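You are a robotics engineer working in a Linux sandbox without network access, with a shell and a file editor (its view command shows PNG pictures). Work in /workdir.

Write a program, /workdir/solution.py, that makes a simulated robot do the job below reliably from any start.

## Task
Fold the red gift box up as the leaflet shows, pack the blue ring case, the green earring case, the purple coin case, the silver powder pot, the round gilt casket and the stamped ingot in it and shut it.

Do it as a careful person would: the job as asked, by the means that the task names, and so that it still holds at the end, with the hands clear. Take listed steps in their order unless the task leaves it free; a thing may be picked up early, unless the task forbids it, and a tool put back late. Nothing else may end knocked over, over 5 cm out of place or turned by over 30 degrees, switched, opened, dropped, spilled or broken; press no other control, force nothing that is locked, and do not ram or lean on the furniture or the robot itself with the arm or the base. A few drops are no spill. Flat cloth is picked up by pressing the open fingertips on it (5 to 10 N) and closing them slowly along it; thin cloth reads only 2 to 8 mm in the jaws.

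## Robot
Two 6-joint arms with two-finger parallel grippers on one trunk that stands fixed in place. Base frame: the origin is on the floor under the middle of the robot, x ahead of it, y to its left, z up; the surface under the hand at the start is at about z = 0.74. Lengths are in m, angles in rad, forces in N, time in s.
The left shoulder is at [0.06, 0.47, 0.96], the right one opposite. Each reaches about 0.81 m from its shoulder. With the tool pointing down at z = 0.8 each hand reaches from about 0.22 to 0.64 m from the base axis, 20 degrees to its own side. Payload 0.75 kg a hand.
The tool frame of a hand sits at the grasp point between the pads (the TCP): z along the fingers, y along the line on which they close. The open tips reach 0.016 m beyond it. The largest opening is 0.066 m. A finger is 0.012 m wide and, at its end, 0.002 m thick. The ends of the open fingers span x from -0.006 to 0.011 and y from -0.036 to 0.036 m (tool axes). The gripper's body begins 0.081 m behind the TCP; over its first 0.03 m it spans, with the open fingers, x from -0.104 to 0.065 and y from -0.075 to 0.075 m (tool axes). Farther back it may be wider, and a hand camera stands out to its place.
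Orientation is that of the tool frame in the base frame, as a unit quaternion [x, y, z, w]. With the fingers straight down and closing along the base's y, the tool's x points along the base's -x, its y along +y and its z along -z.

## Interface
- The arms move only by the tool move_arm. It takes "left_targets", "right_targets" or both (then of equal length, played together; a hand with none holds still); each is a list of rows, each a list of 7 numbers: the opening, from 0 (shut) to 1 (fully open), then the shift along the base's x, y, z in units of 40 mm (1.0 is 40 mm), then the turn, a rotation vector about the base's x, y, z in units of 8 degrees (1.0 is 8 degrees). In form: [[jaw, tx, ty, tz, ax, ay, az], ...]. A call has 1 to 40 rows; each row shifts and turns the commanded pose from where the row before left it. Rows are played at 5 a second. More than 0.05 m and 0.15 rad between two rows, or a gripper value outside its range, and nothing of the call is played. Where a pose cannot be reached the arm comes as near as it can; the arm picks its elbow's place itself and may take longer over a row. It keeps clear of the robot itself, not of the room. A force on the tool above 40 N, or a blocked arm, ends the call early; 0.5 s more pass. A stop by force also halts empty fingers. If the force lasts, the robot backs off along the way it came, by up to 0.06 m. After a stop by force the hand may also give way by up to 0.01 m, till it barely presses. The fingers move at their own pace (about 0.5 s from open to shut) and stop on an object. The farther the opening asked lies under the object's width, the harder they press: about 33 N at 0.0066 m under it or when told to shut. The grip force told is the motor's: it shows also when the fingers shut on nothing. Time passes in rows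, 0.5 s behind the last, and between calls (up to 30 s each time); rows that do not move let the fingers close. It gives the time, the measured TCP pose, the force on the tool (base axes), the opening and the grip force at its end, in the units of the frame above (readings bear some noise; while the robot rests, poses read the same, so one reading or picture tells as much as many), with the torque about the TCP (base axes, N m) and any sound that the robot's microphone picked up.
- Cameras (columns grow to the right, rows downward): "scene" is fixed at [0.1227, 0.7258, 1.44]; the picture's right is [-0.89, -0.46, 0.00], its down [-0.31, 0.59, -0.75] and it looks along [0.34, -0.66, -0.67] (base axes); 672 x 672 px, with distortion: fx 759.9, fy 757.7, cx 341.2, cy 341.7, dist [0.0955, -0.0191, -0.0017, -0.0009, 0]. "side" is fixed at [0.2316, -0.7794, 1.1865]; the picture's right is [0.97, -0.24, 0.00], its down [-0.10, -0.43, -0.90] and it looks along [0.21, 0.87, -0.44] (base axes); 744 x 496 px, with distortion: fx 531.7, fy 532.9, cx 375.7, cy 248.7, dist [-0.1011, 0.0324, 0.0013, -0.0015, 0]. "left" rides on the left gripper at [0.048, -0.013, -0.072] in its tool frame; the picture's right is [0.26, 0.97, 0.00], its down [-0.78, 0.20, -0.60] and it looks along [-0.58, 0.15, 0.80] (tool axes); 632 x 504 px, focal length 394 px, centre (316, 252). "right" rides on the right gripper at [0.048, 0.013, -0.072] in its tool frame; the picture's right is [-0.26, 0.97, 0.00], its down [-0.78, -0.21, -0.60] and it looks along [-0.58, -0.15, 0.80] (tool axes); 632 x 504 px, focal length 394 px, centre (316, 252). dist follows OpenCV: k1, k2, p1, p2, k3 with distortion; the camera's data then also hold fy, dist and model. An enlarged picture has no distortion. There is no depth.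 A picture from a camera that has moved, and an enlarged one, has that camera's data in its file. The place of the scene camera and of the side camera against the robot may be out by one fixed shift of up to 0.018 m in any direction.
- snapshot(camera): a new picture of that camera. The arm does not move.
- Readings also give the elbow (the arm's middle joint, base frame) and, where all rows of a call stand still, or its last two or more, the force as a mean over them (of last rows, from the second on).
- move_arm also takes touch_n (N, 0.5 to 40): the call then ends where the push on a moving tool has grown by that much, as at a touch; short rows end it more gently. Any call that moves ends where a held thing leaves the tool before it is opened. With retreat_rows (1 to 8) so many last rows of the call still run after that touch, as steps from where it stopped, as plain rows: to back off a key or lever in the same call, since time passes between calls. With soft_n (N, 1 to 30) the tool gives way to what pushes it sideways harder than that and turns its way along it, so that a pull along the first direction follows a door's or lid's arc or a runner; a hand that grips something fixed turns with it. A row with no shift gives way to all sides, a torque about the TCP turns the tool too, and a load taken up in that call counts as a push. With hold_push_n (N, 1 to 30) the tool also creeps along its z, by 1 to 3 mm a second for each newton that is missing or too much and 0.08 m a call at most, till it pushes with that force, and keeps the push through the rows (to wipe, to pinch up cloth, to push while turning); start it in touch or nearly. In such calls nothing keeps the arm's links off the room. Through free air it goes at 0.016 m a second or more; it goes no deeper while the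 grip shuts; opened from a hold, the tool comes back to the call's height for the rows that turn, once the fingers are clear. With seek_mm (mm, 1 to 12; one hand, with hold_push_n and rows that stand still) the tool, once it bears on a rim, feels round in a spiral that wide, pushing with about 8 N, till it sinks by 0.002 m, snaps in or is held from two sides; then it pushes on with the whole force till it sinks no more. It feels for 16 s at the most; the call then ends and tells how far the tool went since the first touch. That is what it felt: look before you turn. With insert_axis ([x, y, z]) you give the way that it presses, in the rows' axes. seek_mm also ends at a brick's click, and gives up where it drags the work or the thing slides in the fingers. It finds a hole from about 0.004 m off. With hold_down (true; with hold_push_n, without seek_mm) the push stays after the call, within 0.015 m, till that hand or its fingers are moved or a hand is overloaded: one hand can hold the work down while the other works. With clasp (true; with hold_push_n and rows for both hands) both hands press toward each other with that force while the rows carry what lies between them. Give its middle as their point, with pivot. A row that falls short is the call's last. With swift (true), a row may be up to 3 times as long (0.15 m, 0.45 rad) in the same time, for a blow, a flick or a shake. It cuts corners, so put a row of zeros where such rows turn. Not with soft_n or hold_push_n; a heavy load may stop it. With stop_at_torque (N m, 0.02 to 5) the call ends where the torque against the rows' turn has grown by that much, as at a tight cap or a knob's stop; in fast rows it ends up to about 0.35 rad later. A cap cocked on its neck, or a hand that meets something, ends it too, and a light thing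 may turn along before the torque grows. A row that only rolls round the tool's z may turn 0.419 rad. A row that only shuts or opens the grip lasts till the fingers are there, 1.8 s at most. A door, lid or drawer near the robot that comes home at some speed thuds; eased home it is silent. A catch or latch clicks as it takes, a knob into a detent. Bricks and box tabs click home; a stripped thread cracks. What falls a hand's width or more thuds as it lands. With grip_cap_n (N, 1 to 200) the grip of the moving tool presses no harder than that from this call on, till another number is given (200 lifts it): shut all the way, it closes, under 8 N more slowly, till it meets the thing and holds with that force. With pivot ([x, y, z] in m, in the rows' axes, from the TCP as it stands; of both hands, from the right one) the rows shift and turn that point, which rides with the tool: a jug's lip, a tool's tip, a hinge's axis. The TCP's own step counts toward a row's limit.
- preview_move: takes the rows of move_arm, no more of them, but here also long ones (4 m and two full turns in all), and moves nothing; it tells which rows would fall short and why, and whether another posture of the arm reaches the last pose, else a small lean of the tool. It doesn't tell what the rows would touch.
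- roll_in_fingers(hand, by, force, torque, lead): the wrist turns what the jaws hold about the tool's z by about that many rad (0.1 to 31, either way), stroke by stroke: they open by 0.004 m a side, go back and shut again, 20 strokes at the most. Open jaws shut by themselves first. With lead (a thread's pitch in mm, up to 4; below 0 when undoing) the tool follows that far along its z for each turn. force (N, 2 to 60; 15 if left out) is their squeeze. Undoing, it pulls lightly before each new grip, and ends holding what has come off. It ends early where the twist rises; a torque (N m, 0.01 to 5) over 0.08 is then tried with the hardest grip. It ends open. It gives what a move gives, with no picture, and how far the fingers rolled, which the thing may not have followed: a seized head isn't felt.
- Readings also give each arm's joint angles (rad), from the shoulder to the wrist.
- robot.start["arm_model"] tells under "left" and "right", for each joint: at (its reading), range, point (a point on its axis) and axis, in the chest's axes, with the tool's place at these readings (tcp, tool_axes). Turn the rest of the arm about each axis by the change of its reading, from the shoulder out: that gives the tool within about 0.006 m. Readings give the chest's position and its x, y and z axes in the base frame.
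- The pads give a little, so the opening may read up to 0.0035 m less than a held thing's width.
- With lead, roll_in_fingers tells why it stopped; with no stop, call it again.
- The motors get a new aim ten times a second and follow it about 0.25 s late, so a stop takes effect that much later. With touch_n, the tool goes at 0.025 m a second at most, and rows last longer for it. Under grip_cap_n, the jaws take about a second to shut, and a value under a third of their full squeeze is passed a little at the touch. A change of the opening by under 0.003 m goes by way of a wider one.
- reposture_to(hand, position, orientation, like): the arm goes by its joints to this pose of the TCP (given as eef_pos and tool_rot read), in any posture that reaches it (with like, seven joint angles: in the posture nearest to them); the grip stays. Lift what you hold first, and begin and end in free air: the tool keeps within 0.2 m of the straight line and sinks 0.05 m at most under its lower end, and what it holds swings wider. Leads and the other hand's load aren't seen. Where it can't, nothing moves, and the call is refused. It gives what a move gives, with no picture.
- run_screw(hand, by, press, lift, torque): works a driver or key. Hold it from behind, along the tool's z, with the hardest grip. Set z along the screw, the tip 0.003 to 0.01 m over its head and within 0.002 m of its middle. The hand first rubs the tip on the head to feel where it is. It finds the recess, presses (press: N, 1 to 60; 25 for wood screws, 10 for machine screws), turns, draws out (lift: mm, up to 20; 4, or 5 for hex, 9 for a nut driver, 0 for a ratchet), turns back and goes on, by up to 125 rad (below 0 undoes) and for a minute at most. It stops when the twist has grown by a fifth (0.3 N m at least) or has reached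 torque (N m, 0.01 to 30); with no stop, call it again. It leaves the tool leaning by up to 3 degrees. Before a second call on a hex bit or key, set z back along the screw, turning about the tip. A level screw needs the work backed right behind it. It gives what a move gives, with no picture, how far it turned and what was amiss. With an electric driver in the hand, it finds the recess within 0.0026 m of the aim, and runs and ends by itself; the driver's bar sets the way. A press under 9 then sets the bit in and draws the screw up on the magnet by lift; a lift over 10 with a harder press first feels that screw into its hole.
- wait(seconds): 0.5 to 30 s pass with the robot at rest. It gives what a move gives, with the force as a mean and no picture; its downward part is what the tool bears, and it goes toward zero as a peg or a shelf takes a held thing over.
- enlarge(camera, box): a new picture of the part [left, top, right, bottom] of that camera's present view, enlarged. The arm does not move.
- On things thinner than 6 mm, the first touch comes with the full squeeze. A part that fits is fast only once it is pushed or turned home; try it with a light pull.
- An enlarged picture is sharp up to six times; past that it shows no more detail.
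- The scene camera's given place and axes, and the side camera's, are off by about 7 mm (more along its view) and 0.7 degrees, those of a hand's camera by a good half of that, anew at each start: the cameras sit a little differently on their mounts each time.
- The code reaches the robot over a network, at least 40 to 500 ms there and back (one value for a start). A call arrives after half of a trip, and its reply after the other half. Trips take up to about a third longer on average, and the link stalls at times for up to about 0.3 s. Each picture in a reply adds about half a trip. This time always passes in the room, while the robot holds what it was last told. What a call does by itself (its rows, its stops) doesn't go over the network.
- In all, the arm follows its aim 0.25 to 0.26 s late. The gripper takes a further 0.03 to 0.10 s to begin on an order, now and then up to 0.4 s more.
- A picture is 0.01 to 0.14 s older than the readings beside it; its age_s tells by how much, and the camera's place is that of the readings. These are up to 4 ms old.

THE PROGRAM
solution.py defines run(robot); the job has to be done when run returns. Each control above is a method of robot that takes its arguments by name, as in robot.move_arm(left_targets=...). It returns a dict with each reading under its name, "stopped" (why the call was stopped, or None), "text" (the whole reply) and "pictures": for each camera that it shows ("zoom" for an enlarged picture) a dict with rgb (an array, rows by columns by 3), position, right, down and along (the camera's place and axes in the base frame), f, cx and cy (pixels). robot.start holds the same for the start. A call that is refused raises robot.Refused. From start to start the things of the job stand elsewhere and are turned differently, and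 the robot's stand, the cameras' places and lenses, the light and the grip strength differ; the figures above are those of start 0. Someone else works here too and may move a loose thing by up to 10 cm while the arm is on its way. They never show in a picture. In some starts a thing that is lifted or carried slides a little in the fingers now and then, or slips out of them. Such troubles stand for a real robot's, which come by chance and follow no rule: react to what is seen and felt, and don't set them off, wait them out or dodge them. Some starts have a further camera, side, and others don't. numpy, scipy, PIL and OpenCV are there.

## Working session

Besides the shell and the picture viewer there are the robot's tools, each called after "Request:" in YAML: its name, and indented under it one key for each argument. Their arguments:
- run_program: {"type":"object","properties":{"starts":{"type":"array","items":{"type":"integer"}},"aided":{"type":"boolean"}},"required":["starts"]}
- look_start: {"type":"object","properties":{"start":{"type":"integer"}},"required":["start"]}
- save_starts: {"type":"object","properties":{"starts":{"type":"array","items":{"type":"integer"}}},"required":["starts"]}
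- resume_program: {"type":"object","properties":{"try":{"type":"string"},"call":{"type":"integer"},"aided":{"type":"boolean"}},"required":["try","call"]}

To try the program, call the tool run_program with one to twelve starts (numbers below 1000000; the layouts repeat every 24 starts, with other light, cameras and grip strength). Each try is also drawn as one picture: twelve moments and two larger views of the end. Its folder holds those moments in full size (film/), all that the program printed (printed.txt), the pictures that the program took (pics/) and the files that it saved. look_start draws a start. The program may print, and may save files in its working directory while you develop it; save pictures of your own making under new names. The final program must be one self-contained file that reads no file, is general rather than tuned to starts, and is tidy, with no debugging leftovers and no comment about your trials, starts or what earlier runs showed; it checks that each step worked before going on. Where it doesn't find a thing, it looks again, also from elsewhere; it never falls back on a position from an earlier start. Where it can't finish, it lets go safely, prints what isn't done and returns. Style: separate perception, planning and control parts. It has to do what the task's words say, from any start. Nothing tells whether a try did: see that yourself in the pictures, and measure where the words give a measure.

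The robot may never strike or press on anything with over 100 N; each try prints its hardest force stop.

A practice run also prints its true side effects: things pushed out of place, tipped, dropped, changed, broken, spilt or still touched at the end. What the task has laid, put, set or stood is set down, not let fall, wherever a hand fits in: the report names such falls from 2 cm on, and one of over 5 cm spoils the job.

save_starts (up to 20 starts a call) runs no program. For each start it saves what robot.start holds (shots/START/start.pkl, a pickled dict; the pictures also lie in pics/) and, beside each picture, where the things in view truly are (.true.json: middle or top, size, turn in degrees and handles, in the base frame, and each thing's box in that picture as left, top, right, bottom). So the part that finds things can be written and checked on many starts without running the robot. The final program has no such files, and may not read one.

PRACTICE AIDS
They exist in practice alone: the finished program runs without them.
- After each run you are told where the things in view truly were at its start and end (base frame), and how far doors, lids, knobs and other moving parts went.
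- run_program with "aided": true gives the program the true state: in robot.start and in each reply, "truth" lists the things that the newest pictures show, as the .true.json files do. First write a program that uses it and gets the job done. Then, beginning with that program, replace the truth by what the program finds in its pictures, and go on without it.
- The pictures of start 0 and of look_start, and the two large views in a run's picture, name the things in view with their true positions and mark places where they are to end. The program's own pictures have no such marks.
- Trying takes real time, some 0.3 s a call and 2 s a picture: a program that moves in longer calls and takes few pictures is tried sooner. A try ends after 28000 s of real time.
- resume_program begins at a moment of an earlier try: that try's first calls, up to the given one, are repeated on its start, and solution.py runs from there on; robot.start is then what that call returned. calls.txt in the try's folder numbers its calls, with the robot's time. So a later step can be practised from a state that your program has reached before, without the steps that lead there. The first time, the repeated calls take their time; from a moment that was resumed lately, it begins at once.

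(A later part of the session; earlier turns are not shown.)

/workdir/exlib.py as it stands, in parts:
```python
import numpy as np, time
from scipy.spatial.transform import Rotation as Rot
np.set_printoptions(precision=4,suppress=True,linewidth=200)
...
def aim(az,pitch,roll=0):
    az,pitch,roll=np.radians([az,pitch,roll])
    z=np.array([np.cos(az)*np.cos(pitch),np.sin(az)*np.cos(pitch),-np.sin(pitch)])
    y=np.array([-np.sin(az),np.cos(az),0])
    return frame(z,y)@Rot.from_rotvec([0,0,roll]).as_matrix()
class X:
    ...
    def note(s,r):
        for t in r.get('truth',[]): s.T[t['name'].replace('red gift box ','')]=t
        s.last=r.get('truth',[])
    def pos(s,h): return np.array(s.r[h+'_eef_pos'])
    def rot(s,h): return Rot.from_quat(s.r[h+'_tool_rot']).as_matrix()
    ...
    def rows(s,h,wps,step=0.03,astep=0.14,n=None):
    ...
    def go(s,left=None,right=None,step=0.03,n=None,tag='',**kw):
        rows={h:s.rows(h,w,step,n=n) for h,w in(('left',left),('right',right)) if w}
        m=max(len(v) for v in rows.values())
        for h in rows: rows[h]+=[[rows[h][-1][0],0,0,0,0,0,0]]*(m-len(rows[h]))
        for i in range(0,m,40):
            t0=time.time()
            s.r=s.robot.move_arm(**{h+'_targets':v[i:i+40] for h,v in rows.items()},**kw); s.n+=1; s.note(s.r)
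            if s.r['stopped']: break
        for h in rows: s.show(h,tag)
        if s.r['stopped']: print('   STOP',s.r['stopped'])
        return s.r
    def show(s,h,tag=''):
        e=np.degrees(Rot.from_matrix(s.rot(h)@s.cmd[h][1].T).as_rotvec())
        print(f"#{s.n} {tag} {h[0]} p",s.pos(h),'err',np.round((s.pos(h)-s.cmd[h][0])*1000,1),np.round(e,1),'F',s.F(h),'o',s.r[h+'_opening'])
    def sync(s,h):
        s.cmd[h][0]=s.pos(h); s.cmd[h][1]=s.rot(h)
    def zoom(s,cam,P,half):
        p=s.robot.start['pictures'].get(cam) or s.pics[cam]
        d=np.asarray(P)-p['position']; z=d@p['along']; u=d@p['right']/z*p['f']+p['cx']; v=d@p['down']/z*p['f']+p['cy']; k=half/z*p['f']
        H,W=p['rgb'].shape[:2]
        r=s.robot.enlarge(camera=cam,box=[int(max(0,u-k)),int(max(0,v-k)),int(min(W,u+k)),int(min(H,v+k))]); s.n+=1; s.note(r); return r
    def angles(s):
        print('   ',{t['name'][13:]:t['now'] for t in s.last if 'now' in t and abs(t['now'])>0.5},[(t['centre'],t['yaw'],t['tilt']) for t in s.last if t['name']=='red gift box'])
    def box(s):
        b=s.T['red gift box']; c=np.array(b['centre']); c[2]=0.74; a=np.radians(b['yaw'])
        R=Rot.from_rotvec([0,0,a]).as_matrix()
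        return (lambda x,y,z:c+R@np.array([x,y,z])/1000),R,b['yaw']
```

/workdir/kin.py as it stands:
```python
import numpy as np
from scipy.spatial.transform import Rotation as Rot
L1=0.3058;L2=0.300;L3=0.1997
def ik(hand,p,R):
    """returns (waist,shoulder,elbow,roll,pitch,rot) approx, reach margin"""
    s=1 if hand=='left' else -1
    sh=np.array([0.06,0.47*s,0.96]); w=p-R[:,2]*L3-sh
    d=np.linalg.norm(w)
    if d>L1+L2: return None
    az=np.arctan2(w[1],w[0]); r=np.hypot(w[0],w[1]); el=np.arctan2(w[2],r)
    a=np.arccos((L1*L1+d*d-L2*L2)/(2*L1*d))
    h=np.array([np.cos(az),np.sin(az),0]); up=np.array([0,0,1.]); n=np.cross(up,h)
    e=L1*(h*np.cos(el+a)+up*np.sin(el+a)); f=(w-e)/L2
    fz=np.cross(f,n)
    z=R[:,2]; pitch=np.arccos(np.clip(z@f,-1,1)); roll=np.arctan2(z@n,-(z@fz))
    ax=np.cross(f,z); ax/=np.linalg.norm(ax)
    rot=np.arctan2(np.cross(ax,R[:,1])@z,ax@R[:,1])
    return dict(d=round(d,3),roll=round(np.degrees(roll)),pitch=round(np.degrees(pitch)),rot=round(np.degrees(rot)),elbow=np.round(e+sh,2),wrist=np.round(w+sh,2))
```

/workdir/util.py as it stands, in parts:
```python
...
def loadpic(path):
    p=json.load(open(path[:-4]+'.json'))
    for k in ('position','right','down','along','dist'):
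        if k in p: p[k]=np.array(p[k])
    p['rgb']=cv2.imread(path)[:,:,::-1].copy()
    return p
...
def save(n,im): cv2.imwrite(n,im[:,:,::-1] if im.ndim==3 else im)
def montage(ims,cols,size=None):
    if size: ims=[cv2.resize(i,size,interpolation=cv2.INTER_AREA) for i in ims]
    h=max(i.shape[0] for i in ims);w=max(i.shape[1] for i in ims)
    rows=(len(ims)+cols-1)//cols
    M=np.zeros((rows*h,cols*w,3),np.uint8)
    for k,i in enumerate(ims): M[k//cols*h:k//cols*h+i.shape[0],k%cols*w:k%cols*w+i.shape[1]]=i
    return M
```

View /workdir/tmp/m.png

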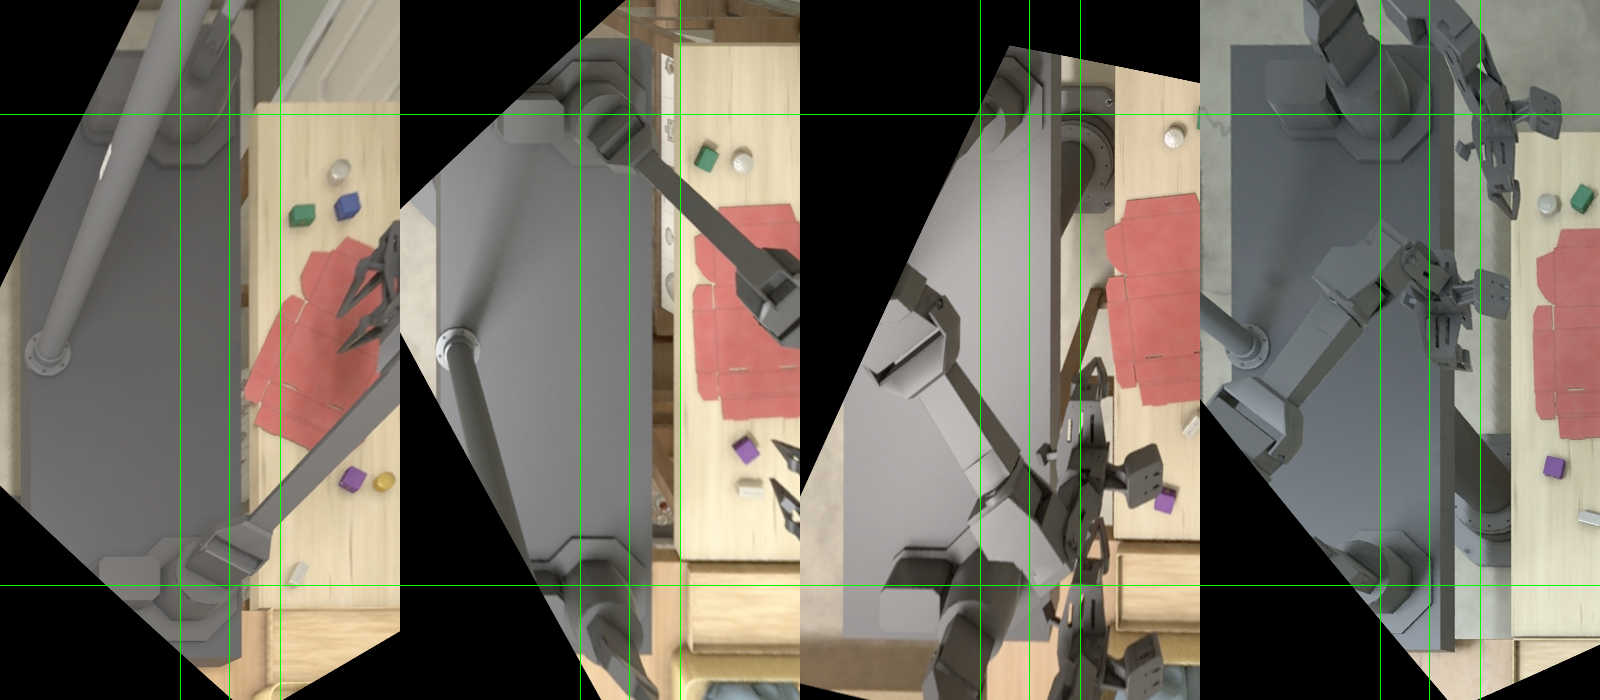

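```bash
cd /workdir
cat > e2.py <<'E'
def run(robot):
    x=X(robot); B,RB,yaw=x.box()
    def tcp(tip,R,o=0,side=0): return tip-R@np.array([0.002,side*(o*0.033+0.002),0.016])
    RL=aim(-48,55)
    RR=aim(yaw,45,90)
    x.go(left=[(tcp(B(30,20,100),RL),RL,0)],right=[(tcp(B(-165,0,150),RR),RR,1)])
    x.go(left=[(tcp(B(30,20,20),RL),)])
    x.go(left=[(tcp(B(30,20,-20),RL),)],step=0.005)
    side=1 if RR[2,1]<0 else -1
    def tip(): return np.round(RB.T@(x.pos('right')+x.rot('right')@np.array([0.002,side*0.035,0.016])-B(0,0,0))*1000,1)
    x.go(right=[(tcp(B(-165,0,25),RR,1,side),)])
    for z in (15,5,-2,-8,-14):
        x.go(right=[(tcp(B(-165,0,z),RR,1,side),)],step=0.005); print(tip())
    x.zoom('scene',B(-140,0,0),0.05)
    for X_ in (-155,-148,-142,-136,-130,-124):
        x.go(right=[(tcp(B(X_,0,-10),RR,1,side),)],step=0.003); print(tip())
        x.zoom('scene',B(-130,0,0),0.06); x.angles()
    for z in (0,6,12,18,24):
        x.go(right=[(tcp(B(-124+z/3,0,z),RR,1,side),)],step=0.003); print(tip())
        x.zoom('scene',B(-130,0,0),0.06); x.angles()
    robot.snapshot(camera='right')
E
cat exlib.py e2.py > solution.py
```

```text
(no output)
```

Request:
run_program:
  starts: [1]
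  aided: true

```text
start 1: the program ran to its end; ended at 27 s after 33 calls; force stops 0; side effects: gift box is still touched; picture: runs/005_start1/film.png
truly, at the start (base frame, m): red gift box middle [0.475, 0.004, 0.741], turned -6.0 degrees; blue ring case middle [0.583, 0.388, 0.75], turned -68.0 degrees; red gift box inside top [0.475, 0.006, 0.743], turned -6.0 degrees; green earring case middle [0.32, 0.223, 0.749], turned 86.0 degrees; purple coin case middle [0.568, -0.333, 0.748], turned 163.0 degrees; silver powder pot middle [0.431, 0.338, 0.75], turned -172.0 degrees; round gilt casket middle [0.379, -0.24, 0.75], turned 47.0 degrees; stamped ingot middle [0.368, -0.331, 0.748], turned 59.0 degrees; red gift box inner wall middle [0.46, -0.141, 0.741], turned to -0.0 degrees (shut 90.0, open 0.0); red gift box left front ear middle [0.346, -0.078, 0.741], turned to -0.0 degrees (shut 90.0, open 0.0); red gift box wall top middle [0.463, -0.115, 0.741], turned to -0.0 degrees (shut 90.0, open 0.0); red gift box front wall middle [0.465, -0.088, 0.741], turned to -0.0 degrees (shut 90.0, open 0.0); red gift box left back ear middle [0.365, 0.108, 0.741], turned to 0.0 degrees (shut 90.0, open 0.0); red gift box left lid wing middle [0.384, 0.197, 0.741], turned to 0.0 degrees (shut 90.0, open 0.0); red gift box left side middle [0.355, 0.016, 0.741], turned to 0.0 degrees (shut 90.0, open 0.0); red gift box back wall middle [0.484, 0.097, 0.741], turned to -0.0 degrees (shut 90.0, open 0.0)
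truly, at the end (base frame, m): red gift box middle [0.484, -0.005, 0.741], turned -6.0 degrees; blue ring case middle [0.583, 0.388, 0.75], turned -68.0 degrees; red gift box inside top [0.484, -0.004, 0.743], turned -6.0 degrees; green earring case middle [0.32, 0.223, 0.749], turned 86.0 degrees; purple coin case middle [0.568, -0.333, 0.748], turned 163.0 degrees; silver powder pot middle [0.431, 0.338, 0.75], turned -172.0 degrees; round gilt casket middle [0.379, -0.24, 0.75], turned 47.0 degrees; stamped ingot middle [0.368, -0.331, 0.748], turned 59.0 degrees; red gift box back wall middle [0.494, 0.087, 0.742], turned to 0.1 degrees (shut 90.0, open 0.0); red gift box right side middle [0.604, -0.017, 0.742], turned to 0.1 degrees (shut 90.0, open 0.0); red gift box front wall middle [0.475, -0.098, 0.742], turned to 0.2 degrees (shut 90.0, open 0.0); red gift box right back ear middle [0.613, 0.074, 0.742], turned to 0.2 degrees (shut 90.0, open 0.0); red gift box left side middle [0.365, 0.007, 0.742], turned to 0.1 degrees (shut 90.0, open 0.0); red gift box wall top middle [0.472, -0.124, 0.742], turned to -0.0 degrees (shut 90.0, open 0.0); red gift box left back ear middle [0.374, 0.098, 0.742], turned to 0.1 degrees (shut 90.0, open 0.0); red gift box right front ear middle [0.594, -0.112, 0.742], turned to -0.0 degrees (shut 90.0, open 0.0)
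truly, parts that move: red gift box inner wall turns from 90 (shut) to 0 (open) degrees: -0 at the start, -0 to -0 on the way, -0 at the end; red gift box left front ear turns from 90 (shut) to 0 (open) degrees: -0 at the start, -0 to -0 on the way, -0 at the end; red gift box wall top turns from 90 (shut) to 0 (open) degrees: -0 at the start, -0 to -0 on the way, -0 at the end; red gift box front wall turns from 90 (shut) to 0 (open) degrees: -0 at the start, -0 to 0.2 on the way, 0.2 at the end; red gift box left back ear turns from 90 (shut) to 0 (open) degrees: 0 at the start, 0 to 0.1 on the way, 0.1 at the end; red gift box left lid wing turns from 90 (shut) to 0 (open) degrees: 0 at the start, 0 to 0 on the way, 0 at the end; red gift box left side turns from 90 (shut) to 0 (open) degrees: 0 at the start, 0 to 0.1 on the way, 0.1 at the end; red gift box back wall turns from 90 (shut) to 0 (open) degrees: -0 at the start, -0 to 0.1 on the way, 0.1 at the end
3131 -0.0113  0.9002] err [-11.  -29.2 109.1] [-9.8  6.2 15.6] F [-2.1 -9.   2.8] o 0.0661
[-175.2  -40.6  126.1]
#6  r p [ 0.3141 -0.0101  0.8995] err [-10.  -28.  118.4] [-9.3  6.5 15.7] F [-1.5 -2.8  2.9] o 0.0661
[-174.5  -39.   125.4]
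#7  r p [ 0.3147 -0.0097  0.8927] err [ -9.4 -27.6 118.6] [-9.5  6.7 16. ] F [-0.9 -2.   3.7] o 0.0661
[-174.   -38.8  118.7]
#8  r p [ 0.3149 -0.0099  0.8874] err [ -9.2 -27.8 119.3] [-10.    7.1  16. ] F [-1.9 -7.1  2.1] o 0.0661
[-173.9  -39.3  113.5]
#9  r p [ 0.3149 -0.0099  0.8874] err [ -9.2 -27.8 125.3] [-10.    7.1  16. ] F [-1.6 -6.7  2.7] o 0.0661
[-173.9  -39.3  113.5]
#11  r p [ 0.3249 -0.0125  0.8884] err [ -9.1 -29.3 122.3] [-9.3  7.1 14.9] F [-2.8 -7.9  1.4] o 0.0661
[-163.9  -40.2  114.5]
    {} [([0.484, -0.005, 0.741], -6.0, 0)]
#13  r p [ 0.3318 -0.0127  0.889 ] err [ -9.2 -28.8 122.9] [-8.6  6.9 14.4] F [-4.  -7.9  2.3] o 0.0661
[-157.1  -39.1  115. ]
    {} [([0.484, -0.005, 0.741], -6.0, 0)]
#15  r p [ 0.3375 -0.0138  0.89  ] err [ -9.4 -29.2 123.9] [-8.2  7.1 13.9] F [-3.9 -8.9  1.8] o 0.0661
[-151.5  -39.3  116. ]
    {} [([0.484, -0.005, 0.741], -6.0, 0)]
#17  r p [ 0.3435 -0.0141  0.8896] err [ -9.4 -28.9 123.5] [-7.8  6.9 13.4] F [-3.7 -9.7  2.1] o 0.0661
[-145.5  -38.5  115.5]
    {} [([0.484, -0.005, 0.741], -6.0, 0)]
#19  r p [ 0.3491 -0.0147  0.8893] err [ -9.8 -28.9 123.2] [-7.7  7.  13.2] F [ -4.1 -10.    1.9] o 0.0661
[-140.   -38.4  115.2]
    {} [([0.484, -0.005, 0.741], -6.0, 0)]
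#21  r p [ 0.3551 -0.016   0.8892] err [ -9.7 -29.6 123.1] [-7.6  7.  13.1] F [ -3.8 -10.2   1.2] o 0.0661
[-133.9  -39.   115.1]
    {} [([0.484, -0.005, 0.741], -6.0, 0)]
#23  r p [ 0.3553 -0.0149  0.8911] err [ -9.5 -28.5 115. ] [-8.1  7.4 13.5] F [-2.3 -4.5 -3. ] o 0.0661
[-133.9  -38.3  117.2]
    {} [([0.484, -0.005, 0.741], -6.0, 0)]
#25  r p [ 0.3573 -0.0152  0.8942] err [ -9.5 -28.6 112.1] [-8.3  7.6 13.4] F [-0.9 -1.8 -4.3] o 0.0661
[-132.   -38.5  120.3]
    {} [([0.484, -0.005, 0.741], -6.0, 0)]
#27  r p [ 0.3592 -0.0153  0.8974] err [ -9.6 -28.5 109.3] [-8.7  7.6 13.4] F [ 0.4 -0.3 -5.5] o 0.0661
[-130.1  -38.7  123.6]
    {} [([0.484, -0.005, 0.741], -6.0, 0)]
#29  r p [ 0.3613 -0.0159  0.9007] err [ -9.5 -28.8 106.6] [-8.8  7.8 13.3] F [ 0.2  2.5 -6.2] o 0.0661
[-128.   -39.1  126.9]
    {} [([0.484, -0.005, 0.741], -6.0, 0)]
#31  r p [ 0.3635 -0.016   0.9069] err [ -9.3 -28.7 106.8] [-8.7  7.9 13.3] F [ 1.1  1.6 -6. ] o 0.0661
[-125.9  -38.9  133.1]
    {} [([0.484, -0.005, 0.741], -6.0, 0)]
```

```bash
cd /workdir/runs; d=$(ls -d * | tail -1); head -22 $d/printed.txt; ls $d/pics | grep zoom.png | xargs
```

```text
#1  l p [0.4968 0.0299 0.8513] err [-5.1  3.5 -3. ] [ 0.3  1.1 -0.6] F [-9.9  7.9  2.5] o 0.0
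#1  r p [ 0.3102 -0.0137  0.9167] err [ 10.8 -34.1  15.4] [-8.9  6.  15.1] F [-1.5 -8.8  0.7] o 0.0661
#2  l p [0.4989 0.027  0.7767] err [-3.   0.6  2.4] [-0.3  0.7 -0.6] F [-0.4 -0.7  3.3] o 0.0
#3  l p [0.5055 0.0204 0.7603] err [ 3.6 -6.  26. ] [-2.3 -1.2 -0.7] F [-11.9  10.9  22.8] o 0.0
#4  r p [ 0.3117 -0.0115  0.9107] err [-12.4 -29.4 109.6] [-9.1  5.8 15.5] F [-1.5 -2.4  2.9] o 0.0661
#5  r p [ 0.3131 -0.0113  0.9002] err [-11.  -29.2 109.1] [-9.8  6.2 15.6] F [-2.1 -9.   2.8] o 0.0661
[-175.2  -40.6  126.1]
#6  r p [ 0.3141 -0.0101  0.8995] err [-10.  -28.  118.4] [-9.3  6.5 15.7] F [-1.5 -2.8  2.9] o 0.0661
[-174.5  -39.   125.4]
#7  r p [ 0.3147 -0.0097  0.8927] err [ -9.4 -27.6 118.6] [-9.5  6.7 16. ] F [-0.9 -2.   3.7] o 0.0661
[-174.   -38.8  118.7]
#8  r p [ 0.3149 -0.0099  0.8874] err [ -9.2 -27.8 119.3] [-10.    7.1  16. ] F [-1.9 -7.1  2.1] o 0.0661
[-173.9  -39.3  113.5]
#9  r p [ 0.3149 -0.0099  0.8874] err [ -9.2 -27.8 125.3] [-10.    7.1  16. ] F [-1.6 -6.7  2.7] o 0.0661
[-173.9  -39.3  113.5]
#11  r p [ 0.3249 -0.0125  0.8884] err [ -9.1 -29.3 122.3] [-9.3  7.1 14.9] F [-2.8 -7.9  1.4] o 0.0661
[-163.9  -40.2  114.5]
    {} [([0.484, -0.005, 0.741], -6.0, 0)]
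#13  r p [ 0.3318 -0.0127  0.889 ] err [ -9.2 -28.8 122.9] [-8.6  6.9 14.4] F [-4.  -7.9  2.3] o 0.0661
[-157.1  -39.1  115. ]
    {} [([0.484, -0.005, 0.741], -6.0, 0)]
#15  r p [ 0.3375 -0.0138  0.89  ] err [ -9.4 -29.2 123.9] [-8.2  7.1 13.9] F [-3.9 -8.9  1.8] o 0.0661
012_zoom.png 014_zoom.png 016_zoom.png 018_zoom.png 021_zoom.png 023_zoom.png 025_zoom.png 027_zoom.png 030_zoom.png 032_zoom.png 034_zoom.png 036_zoom.png
```

```bash
cd /workdir; ls runs/005_start1/film; python3 -c "
from util import *
import glob
f=sorted(glob.glob('runs/005_start1/film/*'))
a=cv2.imread(f[-1])[:,:,::-1]; print(a.shape)
b=loadpic(sorted(glob.glob('runs/005_start1/pics/*right.png'))[-1])['rgb']
save('tmp/m.png',montage([a,b],2))
from kin import *
from exlib import *
print(ik('right',np.array([0.324,0.018,0.78]),aim(-6,45,90)))
"
```

```text
00_0s.png
01_0s.png
02_7s.png
03_7s.png
04_12s.png
05_12s.png
06_18s.png
07_18s.png
08_23s.png
09_23s.png
10_27s.png
11_27s.png
(400, 640, 3)
{'d': np.float64(0.519), 'roll': -53, 'pitch': 61, 'rot': -157, 'elbow': array([ 0.13, -0.2 ,  1.1 ]), 'wrist': array([0.18, 0.03, 0.92])}
```

View /workdir/tmp/m.png

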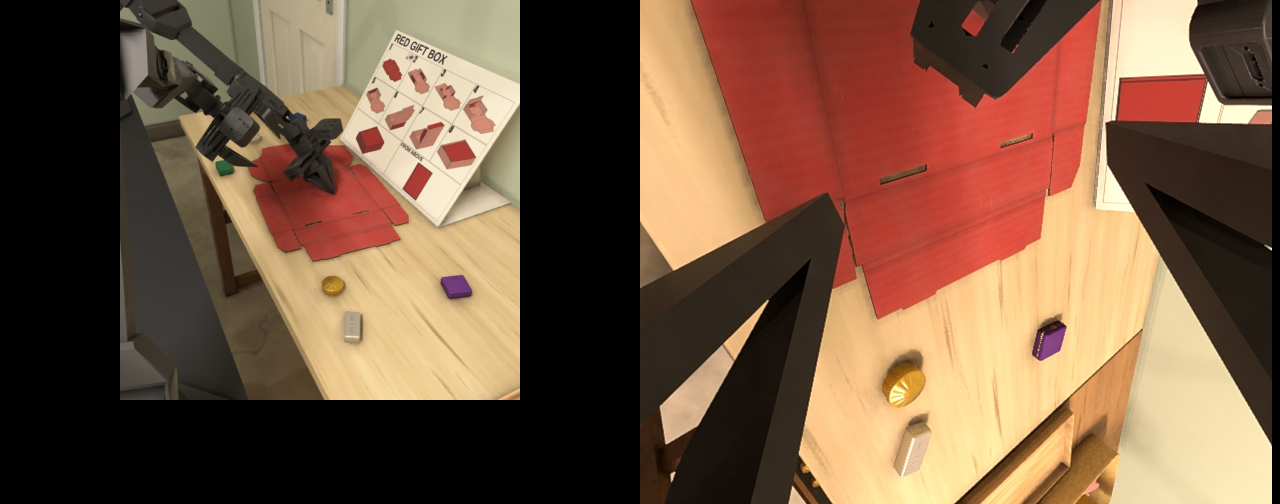

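```bash
cd /workdir; python3 - <<'E'
s=open('exlib.py').read()
s=s.replace("import numpy as np, time\n","""import numpy as np, time, builtins
_log=open('log.txt','w')
def print(*a): builtins.print(*a,file=_log,flush=True)
""").replace("_log=open('log.txt','w')\ndef print(*a): builtins.print(*a,file=_log,flush=True)","def print(*a):\n    with open('log.txt','a') as f: builtins.print(*a,file=f)")
s=s.replace("        if s.r['stopped']: print('   STOP',s.r['stopped'])\n","""        for l in s.r['text'].split('\\n'):
            if not l.startswith(('t:','left_','right_','chest','left joints','right joints')): print('   TEXT',l)
""")
open('exlib.py','w').write(s)
E
cat > last.sh <<'E'
#!/bin/bash
cd /workdir/runs; ls -dt /workdir/runs/* | head -1
E
chmod +x last.sh
cat > e2.py <<'E'
def run(robot):
    x=X(robot); B,RB,yaw=x.box()
    def tcp(tip,R,o=0,side=0): return tip-R@np.array([0.002,side*(o*0.033+0.002),0.016])
    RL=aim(-48,55)
    RR=aim(yaw+90,35,-90)
    for roll in(90,-90):
        R=aim(yaw,45,roll); c=list(x.cmd['right'])
        print(robot.preview_move(right_targets=x.rows('right',[(tcp(B(-165,0,0),R),R,1)]))['text']); x.cmd['right']=c
    x.go(left=[(tcp(B(0,40,100),RL),RL,0)],right=[(tcp(B(-115,-150,150),RR),RR,1)])
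    x.go(left=[(tcp(B(0,40,20),RL),)])
    x.go(left=[(tcp(B(0,40,-12),RL),)],step=0.005)
    side=1 if RR[2,1]<0 else -1
    def tip(): return np.round(RB.T@(x.pos('right')+x.rot('right')@np.array([0.002,side*0.035,0.016])-B(0,0,0))*1000,1)
    x.go(right=[(tcp(B(-115,-155,25),RR,1,side),)])
    for z in (10,2,-4,-10):
        x.go(right=[(tcp(B(-115,-155,z),RR,1,side),)],step=0.005); print(tip())
    x.zoom('scene',B(-115,-130,0),0.05)
    for Y in (-145,-138,-132,-126,-120,-114):
        x.go(right=[(tcp(B(-115,Y,-10),RR,1,side),)],step=0.003); print(tip())
        x.zoom('scene',B(-115,-100,0),0.06); x.angles()
    for z in (0,6,12,18,24):
        x.go(right=[(tcp(B(-115,-114+z/3,z),RR,1,side),)],step=0.003); print(tip())
        x.zoom('scene',B(-115,-100,0),0.06); x.angles()
    robot.snapshot(camera='right')
    robot.snapshot(camera='side')
E
cat exlib.py e2.py > solution.py
```

```text
(no output)
```

Request:
run_program:
  starts: [15]
  aided: true

```text
start 15: the program ran to its end; ended at 32 s after 35 calls; force stops 1, the hardest at 40 N; side effects: gift box is still touched; picture: runs/006_start15/film.png
truly, at the start (base frame, m): red gift box middle [0.455, -0.056, 0.741], turned 7.0 degrees; blue ring case middle [0.408, 0.312, 0.75], turned -145.0 degrees; red gift box inside top [0.455, -0.054, 0.743], turned 7.0 degrees; green earring case middle [0.582, 0.318, 0.749], turned 104.0 degrees; purple coin case middle [0.587, -0.371, 0.748], turned -107.0 degrees; silver powder pot middle [0.501, 0.351, 0.75], turned -116.0 degrees; round gilt casket middle [0.34, -0.392, 0.75], turned -68.0 degrees; stamped ingot middle [0.43, -0.294, 0.748], turned -88.0 degrees; red gift box left front ear middle [0.347, -0.165, 0.741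], turned to -0.0 degrees (shut 90.0, open 0.0); red gift box left side middle [0.336, -0.071, 0.741], turned to 0.0 degrees (shut 90.0, open 0.0); red gift box front wall middle [0.466, -0.148, 0.741], turned to -0.0 degrees (shut 90.0, open 0.0); red gift box wall top middle [0.47, -0.175, 0.741], turned to -0.0 degrees (shut 90.0, open 0.0); red gift box left back ear middle [0.324, 0.021, 0.741], turned to 0.0 degrees (shut 90.0, open 0.0); red gift box inner wall middle [0.473, -0.201, 0.741], turned to -0.0 degrees (shut 90.0, open 0.0); red gift box left lid wing middle [0.323, 0.112, 0.741], turned to 0.0 degrees (shut 90.0, open 0.0); red gift box back wall middle [0.443, 0.036, 0.741], turned to -0.0 degrees (shut 90.0, open 0.0)
truly, at the end (base frame, m): red gift box middle [0.464, -0.058, 0.741], turned 5.0 degrees; blue ring case middle [0.408, 0.312, 0.75], turned -145.0 degrees; green earring case middle [0.582, 0.318, 0.749], turned 104.0 degrees; purple coin case middle [0.587, -0.371, 0.748], turned -107.0 degrees; silver powder pot middle [0.501, 0.351, 0.75], turned -116.0 degrees; round gilt casket middle [0.34, -0.392, 0.75], turned -68.0 degrees; stamped ingot middle [0.43, -0.294, 0.748], turned -88.0 degrees; red gift box back wall middle [0.455, 0.034, 0.741], turned to -0.0 degrees (shut 90.0, open 0.0); red gift box left front ear middle [0.353, -0.164, 0.742], turned to 1.1 degrees (shut 90.0, open 0.0); red gift box left back ear middle [0.336, 0.023, 0.742], turned to 0.1 degrees (shut 90.0, open 0.0); red gift box left side middle [0.344, -0.069, 0.742], turned to 0.0 degrees (shut 90.0, open 0.0); red gift box lid middle [0.447, 0.121, 0.741], turned to 0.0 degrees (shut 90.0, open 0.0); red gift box right back ear middle [0.575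, 0.045, 0.742], turned to 0.1 degrees (shut 90.0, open 0.0); red gift box right side middle [0.583, -0.047, 0.742], turned to 0.1 degrees (shut 90.0, open 0.0); red gift box front wall middle [0.472, -0.151, 0.742], turned to 0.2 degrees (shut 90.0, open 0.0); red gift box wall top middle [0.475, -0.177, 0.742], turned to -0.0 degrees (shut 90.0, open 0.0)
truly, parts that move: red gift box left front ear turns from 90 (shut) to 0 (open) degrees: -0 at the start, -0 to 2.3 on the way, 1.1 at the end; red gift box left side turns from 90 (shut) to 0 (open) degrees: 0 at the start, 0 to 0.1 on the way, 0 at the end; red gift box front wall turns from 90 (shut) to 0 (open) degrees: -0 at the start, -0 to 0.2 on the way, 0.2 at the end; red gift box wall top turns from 90 (shut) to 0 (open) degrees: -0 at the start, -0 to -0 on the way, -0 at the end; red gift box left back ear turns from 90 (shut) to 0 (open) degrees: 0 at the start, 0 to 0.1 on the way, 0.1 at the end; red gift box inner wall turns from 90 (shut) to 0 (open) degrees: -0 at the start, -0 to -0 on the way, -0 at the end; red gift box left lid wing turns from 90 (shut) to 0 (open) degrees: 0 at the start, 0 to 0 on the way, 0 at the end; red gift box back wall turns from 90 (shut) to 0 (open) degrees: -0 at the start, -0 to 0.2 on the way, -0 at the end
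```

```bash
cd $(/workdir/last.sh); ls; cat log.txt; ls pics | grep zoom.png | xargs
```

```text
calls.txt
film
film.png
log.txt
pics
printed.txt
solution.py
right hand would fall short: row 9, 10, 11, 12 (row 9: joint 6 at its end (1 is at the shoulder); short by 0.008 m and 0.052 rad; no clear posture reaches the last pose from here; it does with the tool turned by [-0.052, 0.524, 0.0] rad about the base axes)
right hand would fall short: row 11, 12, 13 (row 11: the arm would meet the robot's body; short by 0.014 m and 0.105 rad; no clear posture reaches the last pose from here; it does with the tool turned by [-0.07, 0.524, 0.0] rad about the base axes)
#1  l p [ 0.4422 -0.007   0.8524] err [-2.9  3.7 -1.9] [ 0.3  1.  -0.6] F [-4.6  6.1  2.3] o 0.0002
#1  r p [ 0.3559 -0.2334  0.8986] err [-2.8 -1.3 -0.6] [-1.6  1.4  1.3] F [ 8.   2.1 -4.7] o 0.066
#2  l p [ 0.4431 -0.0073  0.7756] err [-2.   3.4  1.3] [-0.3  0.7 -0.5] F [ 1.6 -0.8  3.7] o 0.0002
#3  l p [ 0.4481 -0.013   0.7631] err [ 3.  -2.3 20.8] [-1.9 -0.7 -0.4] F [-8.  10.8 21.1] o 0.0002
#4  r p [ 0.3539 -0.2219  0.8069] err [-3.  -4.7  4.1] [-1.4  0.9  0.9] F [-3.3 -2.8  2.8] o 0.066
#5  r p [ 0.3524 -0.2198  0.7927] err [-4.5 -2.6  4.9] [-1.4  1.1  0.7] F [-4.3 -2.3  4.2] o 0.066
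[-120.5 -157.9   15. ]
#6  r p [ 0.3522 -0.2198  0.7848] err [-4.7 -2.6  5. ] [-1.4  0.9  0.8] F [-5.1 -2.6  4.4] o 0.066
[-120.6 -157.8    7.1]
#7  r p [ 0.3526 -0.22    0.7798] err [-4.3 -2.8  6. ] [-1.4  1.1  0.7] F [-7.5 -4.6  9.2] o 0.0654
[-120.3 -158.1    2.1]
#8  r p [ 0.353  -0.2208  0.7788] err [-3.9 -3.6 11. ] [-1.   1.6  0.1] F [-11.8 -10.8  22.8] o 0.0634
[-120.4 -158.6    1. ]
#10  r p [ 0.354  -0.2204  0.7798] err [ -1.7 -13.1  12. ] [-0.7  3.1 -1.1] F [-0.7 -0.3  3.5] o 0.0646
   TEXT stops so far: 1, the hardest at 40 N
   TEXT stopped in row 4 (right hand): the force on the tool passed its limit at 40 N (the readings are from after the stop); the commanded pose is now the measured one
[-120.5 -158.1    1.9]
    {} [([0.462, -0.065, 0.741], 7.0, 0)]
#12  r p [ 0.3545 -0.22    0.7801] err [ -0.3 -19.7  12.3] [-0.8  3.7 -1.7] F [-1.8 -8.7  7.2] o 0.0652
   TEXT stops so far: 1, the hardest at 40 N
[-120.4 -157.7    2.2]
    {} [([0.462, -0.065, 0.741], 7.0, 0)]
#14  r p [ 0.3566 -0.2175  0.7805] err [  2.5 -23.1  12.7] [-0.9  3.5 -2.4] F [-4.5 -9.4  9. ] o 0.0653
   TEXT stops so far: 1, the hardest at 40 N
[-118.  -155.6    2.7]
    {} [([0.462, -0.065, 0.741], 7.0, 0)]
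#16  r p [ 0.3498 -0.2026  0.7809] err [ -3.6 -14.2  13.1] [-0.9  2.7 -0.6] F [-4.7 -1.3  4.3] o 0.0662
   TEXT stops so far: 1, the hardest at 40 N
[-122.2 -140.     3.1]
    {} [([0.462, -0.065, 0.741], 7.0, 0)]
#18  r p [ 0.3511 -0.1988  0.7804] err [ -1.5 -16.4  12.6] [-1.1  2.7 -1.1] F [-5.3 -4.6  6.1] o 0.0662
   TEXT stops so far: 1, the hardest at 40 N
[-120.5 -136.5    2.6]
    {} [([0.463, -0.063, 0.741], 7.0, 0)]
#20  r p [ 0.35   -0.1926  0.7805] err [ -1.9 -16.1  12.7] [-0.9  2.5 -1. ] F [-4.1 -4.2  5.4] o 0.0662
   TEXT stops so far: 1, the hardest at 40 N
[-120.7 -130.2    2.7]
    {} [([0.464, -0.059, 0.741], 6.0, 0)]
#22  r p [ 0.3493 -0.1917  0.7833] err [ -2.6 -15.2   5.5] [-1.3  3.5 -1.1] F [ 2.7  0.3 -7.9] o 0.0662
   TEXT stops so far: 1, the hardest at 40 N
[-122.  -129.3    5.5]
    {'left front ear': 2.3} [([0.464, -0.058, 0.742], 5.0, 0)]
#24  r p [ 0.3493 -0.1882  0.7901] err [ -2.4 -13.7   6.3] [-1.1  3.1 -0.9] F [ 4.6  2.7 -7. ] o 0.0662
   TEXT stops so far: 1, the hardest at 40 N
[-121.3 -125.8   12.3]
    {'left front ear': 1.1} [([0.464, -0.058, 0.741], 5.0, 0)]
#26  r p [ 0.3489 -0.1863  0.7954] err [ -2.5 -13.8   5.6] [-1.2  3.2 -0.9] F [ 5.3  1.4 -7.8] o 0.0662
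   TEXT stops so far: 1, the hardest at 40 N
[-121.5 -123.9   17.6]
    {'left front ear': 1.1} [([0.464, -0.058, 0.741], 5.0, 0)]
#28  r p [ 0.3491 -0.1845  0.8015] err [ -2.1 -14.    5.7] [-1.2  3.1 -0.9] F [ 5.4  0.1 -7.2] o 0.0662
   TEXT stops so far: 1, the hardest at 40 N
[-121.  -122.1   23.7]
    {'left front ear': 1.1} [([0.464, -0.058, 0.741], 5.0, 0)]
#30  r p [ 0.3489 -0.1819  0.8075] err [ -2.  -13.3   5.7] [-1.2  3.3 -1. ] F [ 4.8  2.1 -7.2] o 0.0662
   TEXT stops so far: 1, the hardest at 40 N
[-121.  -119.5   29.7]
    {'left front ear': 1.1} [([0.464, -0.058, 0.741], 5.0, 0)]
013_zoom.png 016_zoom.png 018_zoom.png 020_zoom.png 022_zoom.png 025_zoom.png 027_zoom.png 029_zoom.png 031_zoom.png 034_zoom.png 036_zoom.png 038_zoom.png
```

```bash
cd /workdir; cat > mz.py <<'E'
import sys,glob,os,subprocess
from util import *
d=subprocess.check_output('/workdir/last.sh').decode().strip()
args=sys.argv[1:]
cols=3;size=440;g=0.8;kinds=['zoom'];sel=None
for a in args:
    k,v=a.split('=')
    if k=='d': d=glob.glob(f'/workdir/runs/{v}*')[0]
    if k=='c': cols=int(v)
    if k=='s': size=int(v)
    if k=='g': g=float(v)
    if k=='k': kinds=v.split(',')
    if k=='i': sel=eval(v)
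fs=sorted(f for f in glob.glob(d+'/pics/*.png') if f.split('_')[-1][:-4] in kinds and not os.path.basename(f).startswith('000'))
if kinds==['film']: fs=sorted(glob.glob(d+'/film/*.png'))
print(len(fs),'pics')
if sel is not None: fs=[fs[i] for i in sel if i<len(fs)]
ims=[]
for f in fs:
    i=cv2.imread(f)[:,:,::-1]; k=size/max(i.shape[:2]); i=cv2.resize(i,None,fx=k,fy=k,interpolation=cv2.INTER_AREA)
    i=(255*(i/255.)**g).astype(np.uint8); cv2.putText(i,os.path.basename(f)[:-4],(4,16),0,0.5,(0,0,255),1); ims.append(i)
save('/workdir/tmp/m.png',montage(ims,cols))
E
python3 mz.py i=[0,1,4,5,6,7]
```

```text
12 pics
```

View /workdir/tmp/m.png

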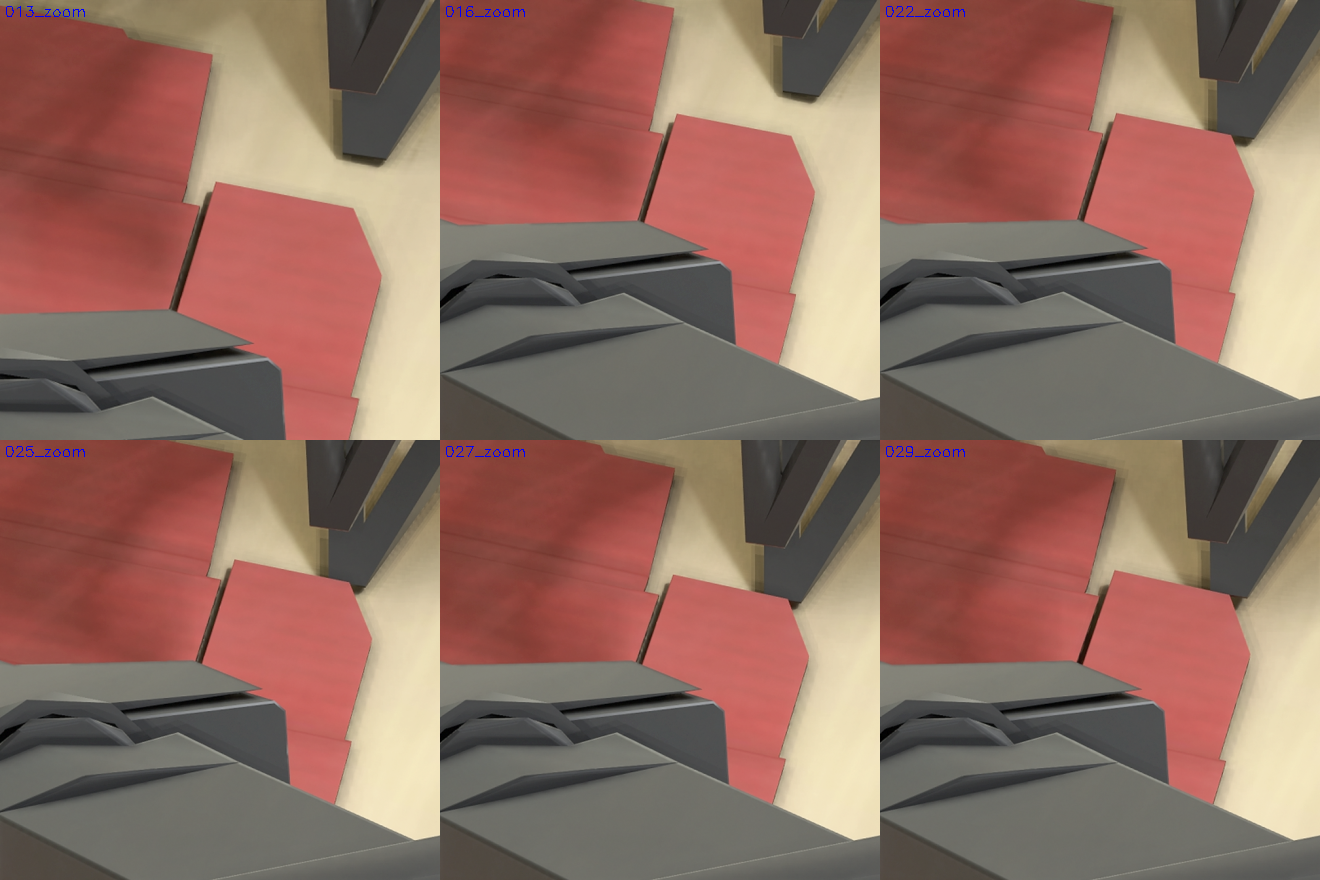

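```bash
cd /workdir; python3 - <<'E'
s=open('exlib.py').read()
s=s.replace("s.n+=1; s.note(s.r)\n            if s.r['stopped']: break\n","""s.n+=1; s.note(s.r)
            if s.r['stopped']:
                for h in rows: s.sync(h)
                break
        import json
        with open('data.jsonl','a') as f:
            for h in rows: f.write(json.dumps(dict(h=h,tag=tag,cp=s.cmd[h][0].tolist(),cR=s.cmd[h][1].tolist(),p=s.r[h+'_eef_pos'],quat=s.r[h+'_tool_rot'],q=s.r[h+'_joint angles'],F=s.r[h+'_contact_force'],T=s.r[h+'_wrist_torque'],t=s.r['t']))+'\\n')
""")
s=s.replace("'left joints','right joints'","'left joints','right joints','stops so far'").replace("print('   TEXT',l)","print('   TEXT',l[:150])")
s=s.replace("for h in rows: s.show(h,tag)","for h in rows:\n            if tag!='free': s.show(h,tag)")
open('exlib.py','w').write(s)
E
cat > e3.py <<'E'
def run(robot):
    x=X(robot); B,RB,yaw=x.box()
    def tcp(tip,R,o=0,side=0): return tip-R@np.array([0.002,side*(o*0.033+0.002),0.016])
    rng=np.random.default_rng(0)
    for k in range(30):
        w={}
        for h,s in(('left',1),('right',-1)):
            if k%3==0: w[h]=[(np.array([0.42,0.22*s,0.9])+rng.uniform(-1,1,3)*[0.07,0.07,0.04],aim(-45*s+rng.uniform(-25,25),rng.uniform(45,90),rng.uniform(-40,40)),0)]
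            else: w[h]=[(x.cmd[h][0]+rng.uniform(-1,1,3)*0.02,Rot.from_rotvec(rng.uniform(-1,1,3)*0.05).as_matrix()@x.cmd[h][1])]
        x.go(**w,tag='free',step=0.02 if k%3==0 else 0.008)
    RL=aim(-48,55)
    RR=aim(yaw+90,45,-90)
    x.go(left=[(tcp(B(-40,50,100),RL),RL,1)],right=[(tcp(B(-115,-160,120),RR),RR,1)])
    x.go(left=[(tcp(B(-40,50,25),RL),)])
    x.go(left=[(tcp(B(-40,50,-10),RL),)],step=0.005)
    x.zoom('scene',B(0,0,0),0.15); x.angles(); B,RB,yaw=x.box()
    side=1 if RR[2,1]<0 else -1
    def tip(): return np.round(RB.T@(x.pos('right')+x.rot('right')@np.array([0.002,side*0.035,0.016])-B(0,0,0))*1000,1)
    def mv(pts,step=0.004,R=RR):
        x.go(right=[(tcp(B(-110,Y,z),R,1,side),R) for Y,z in pts],step=step); print(tip())
    def look(): x.zoom('scene',B(-115,-90,20),0.06); x.angles()
    mv([(-142,20)],0.02); mv([(-142,-3)]); mv([(-122,-2)]); look()
    mv([(-112,10)]); look()
    mv([(-104,18)]); look()
    mv([(-150,25)],0.01); look()
    mv([(-140,8),(-110,12),(-85,25)],0.006); look()
    mv([(-130,30)],0.01); look()
    mv([(-90,25),(-65,30)],0.006); look()
    mv([(-120,30)],0.01); look()
    mv([(-75,30),(-45,25)],0.006); look()
    mv([(-110,30)],0.01); look()
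    mv([(-70,30),(-40,25),(-30,8)],0.006); look()
    mv([(-50,40),(-110,40)],0.01); look()
    robot.wait(seconds=8); look()
E
cat exlib.py e3.py > solution.py
```

```text
(no output)
```

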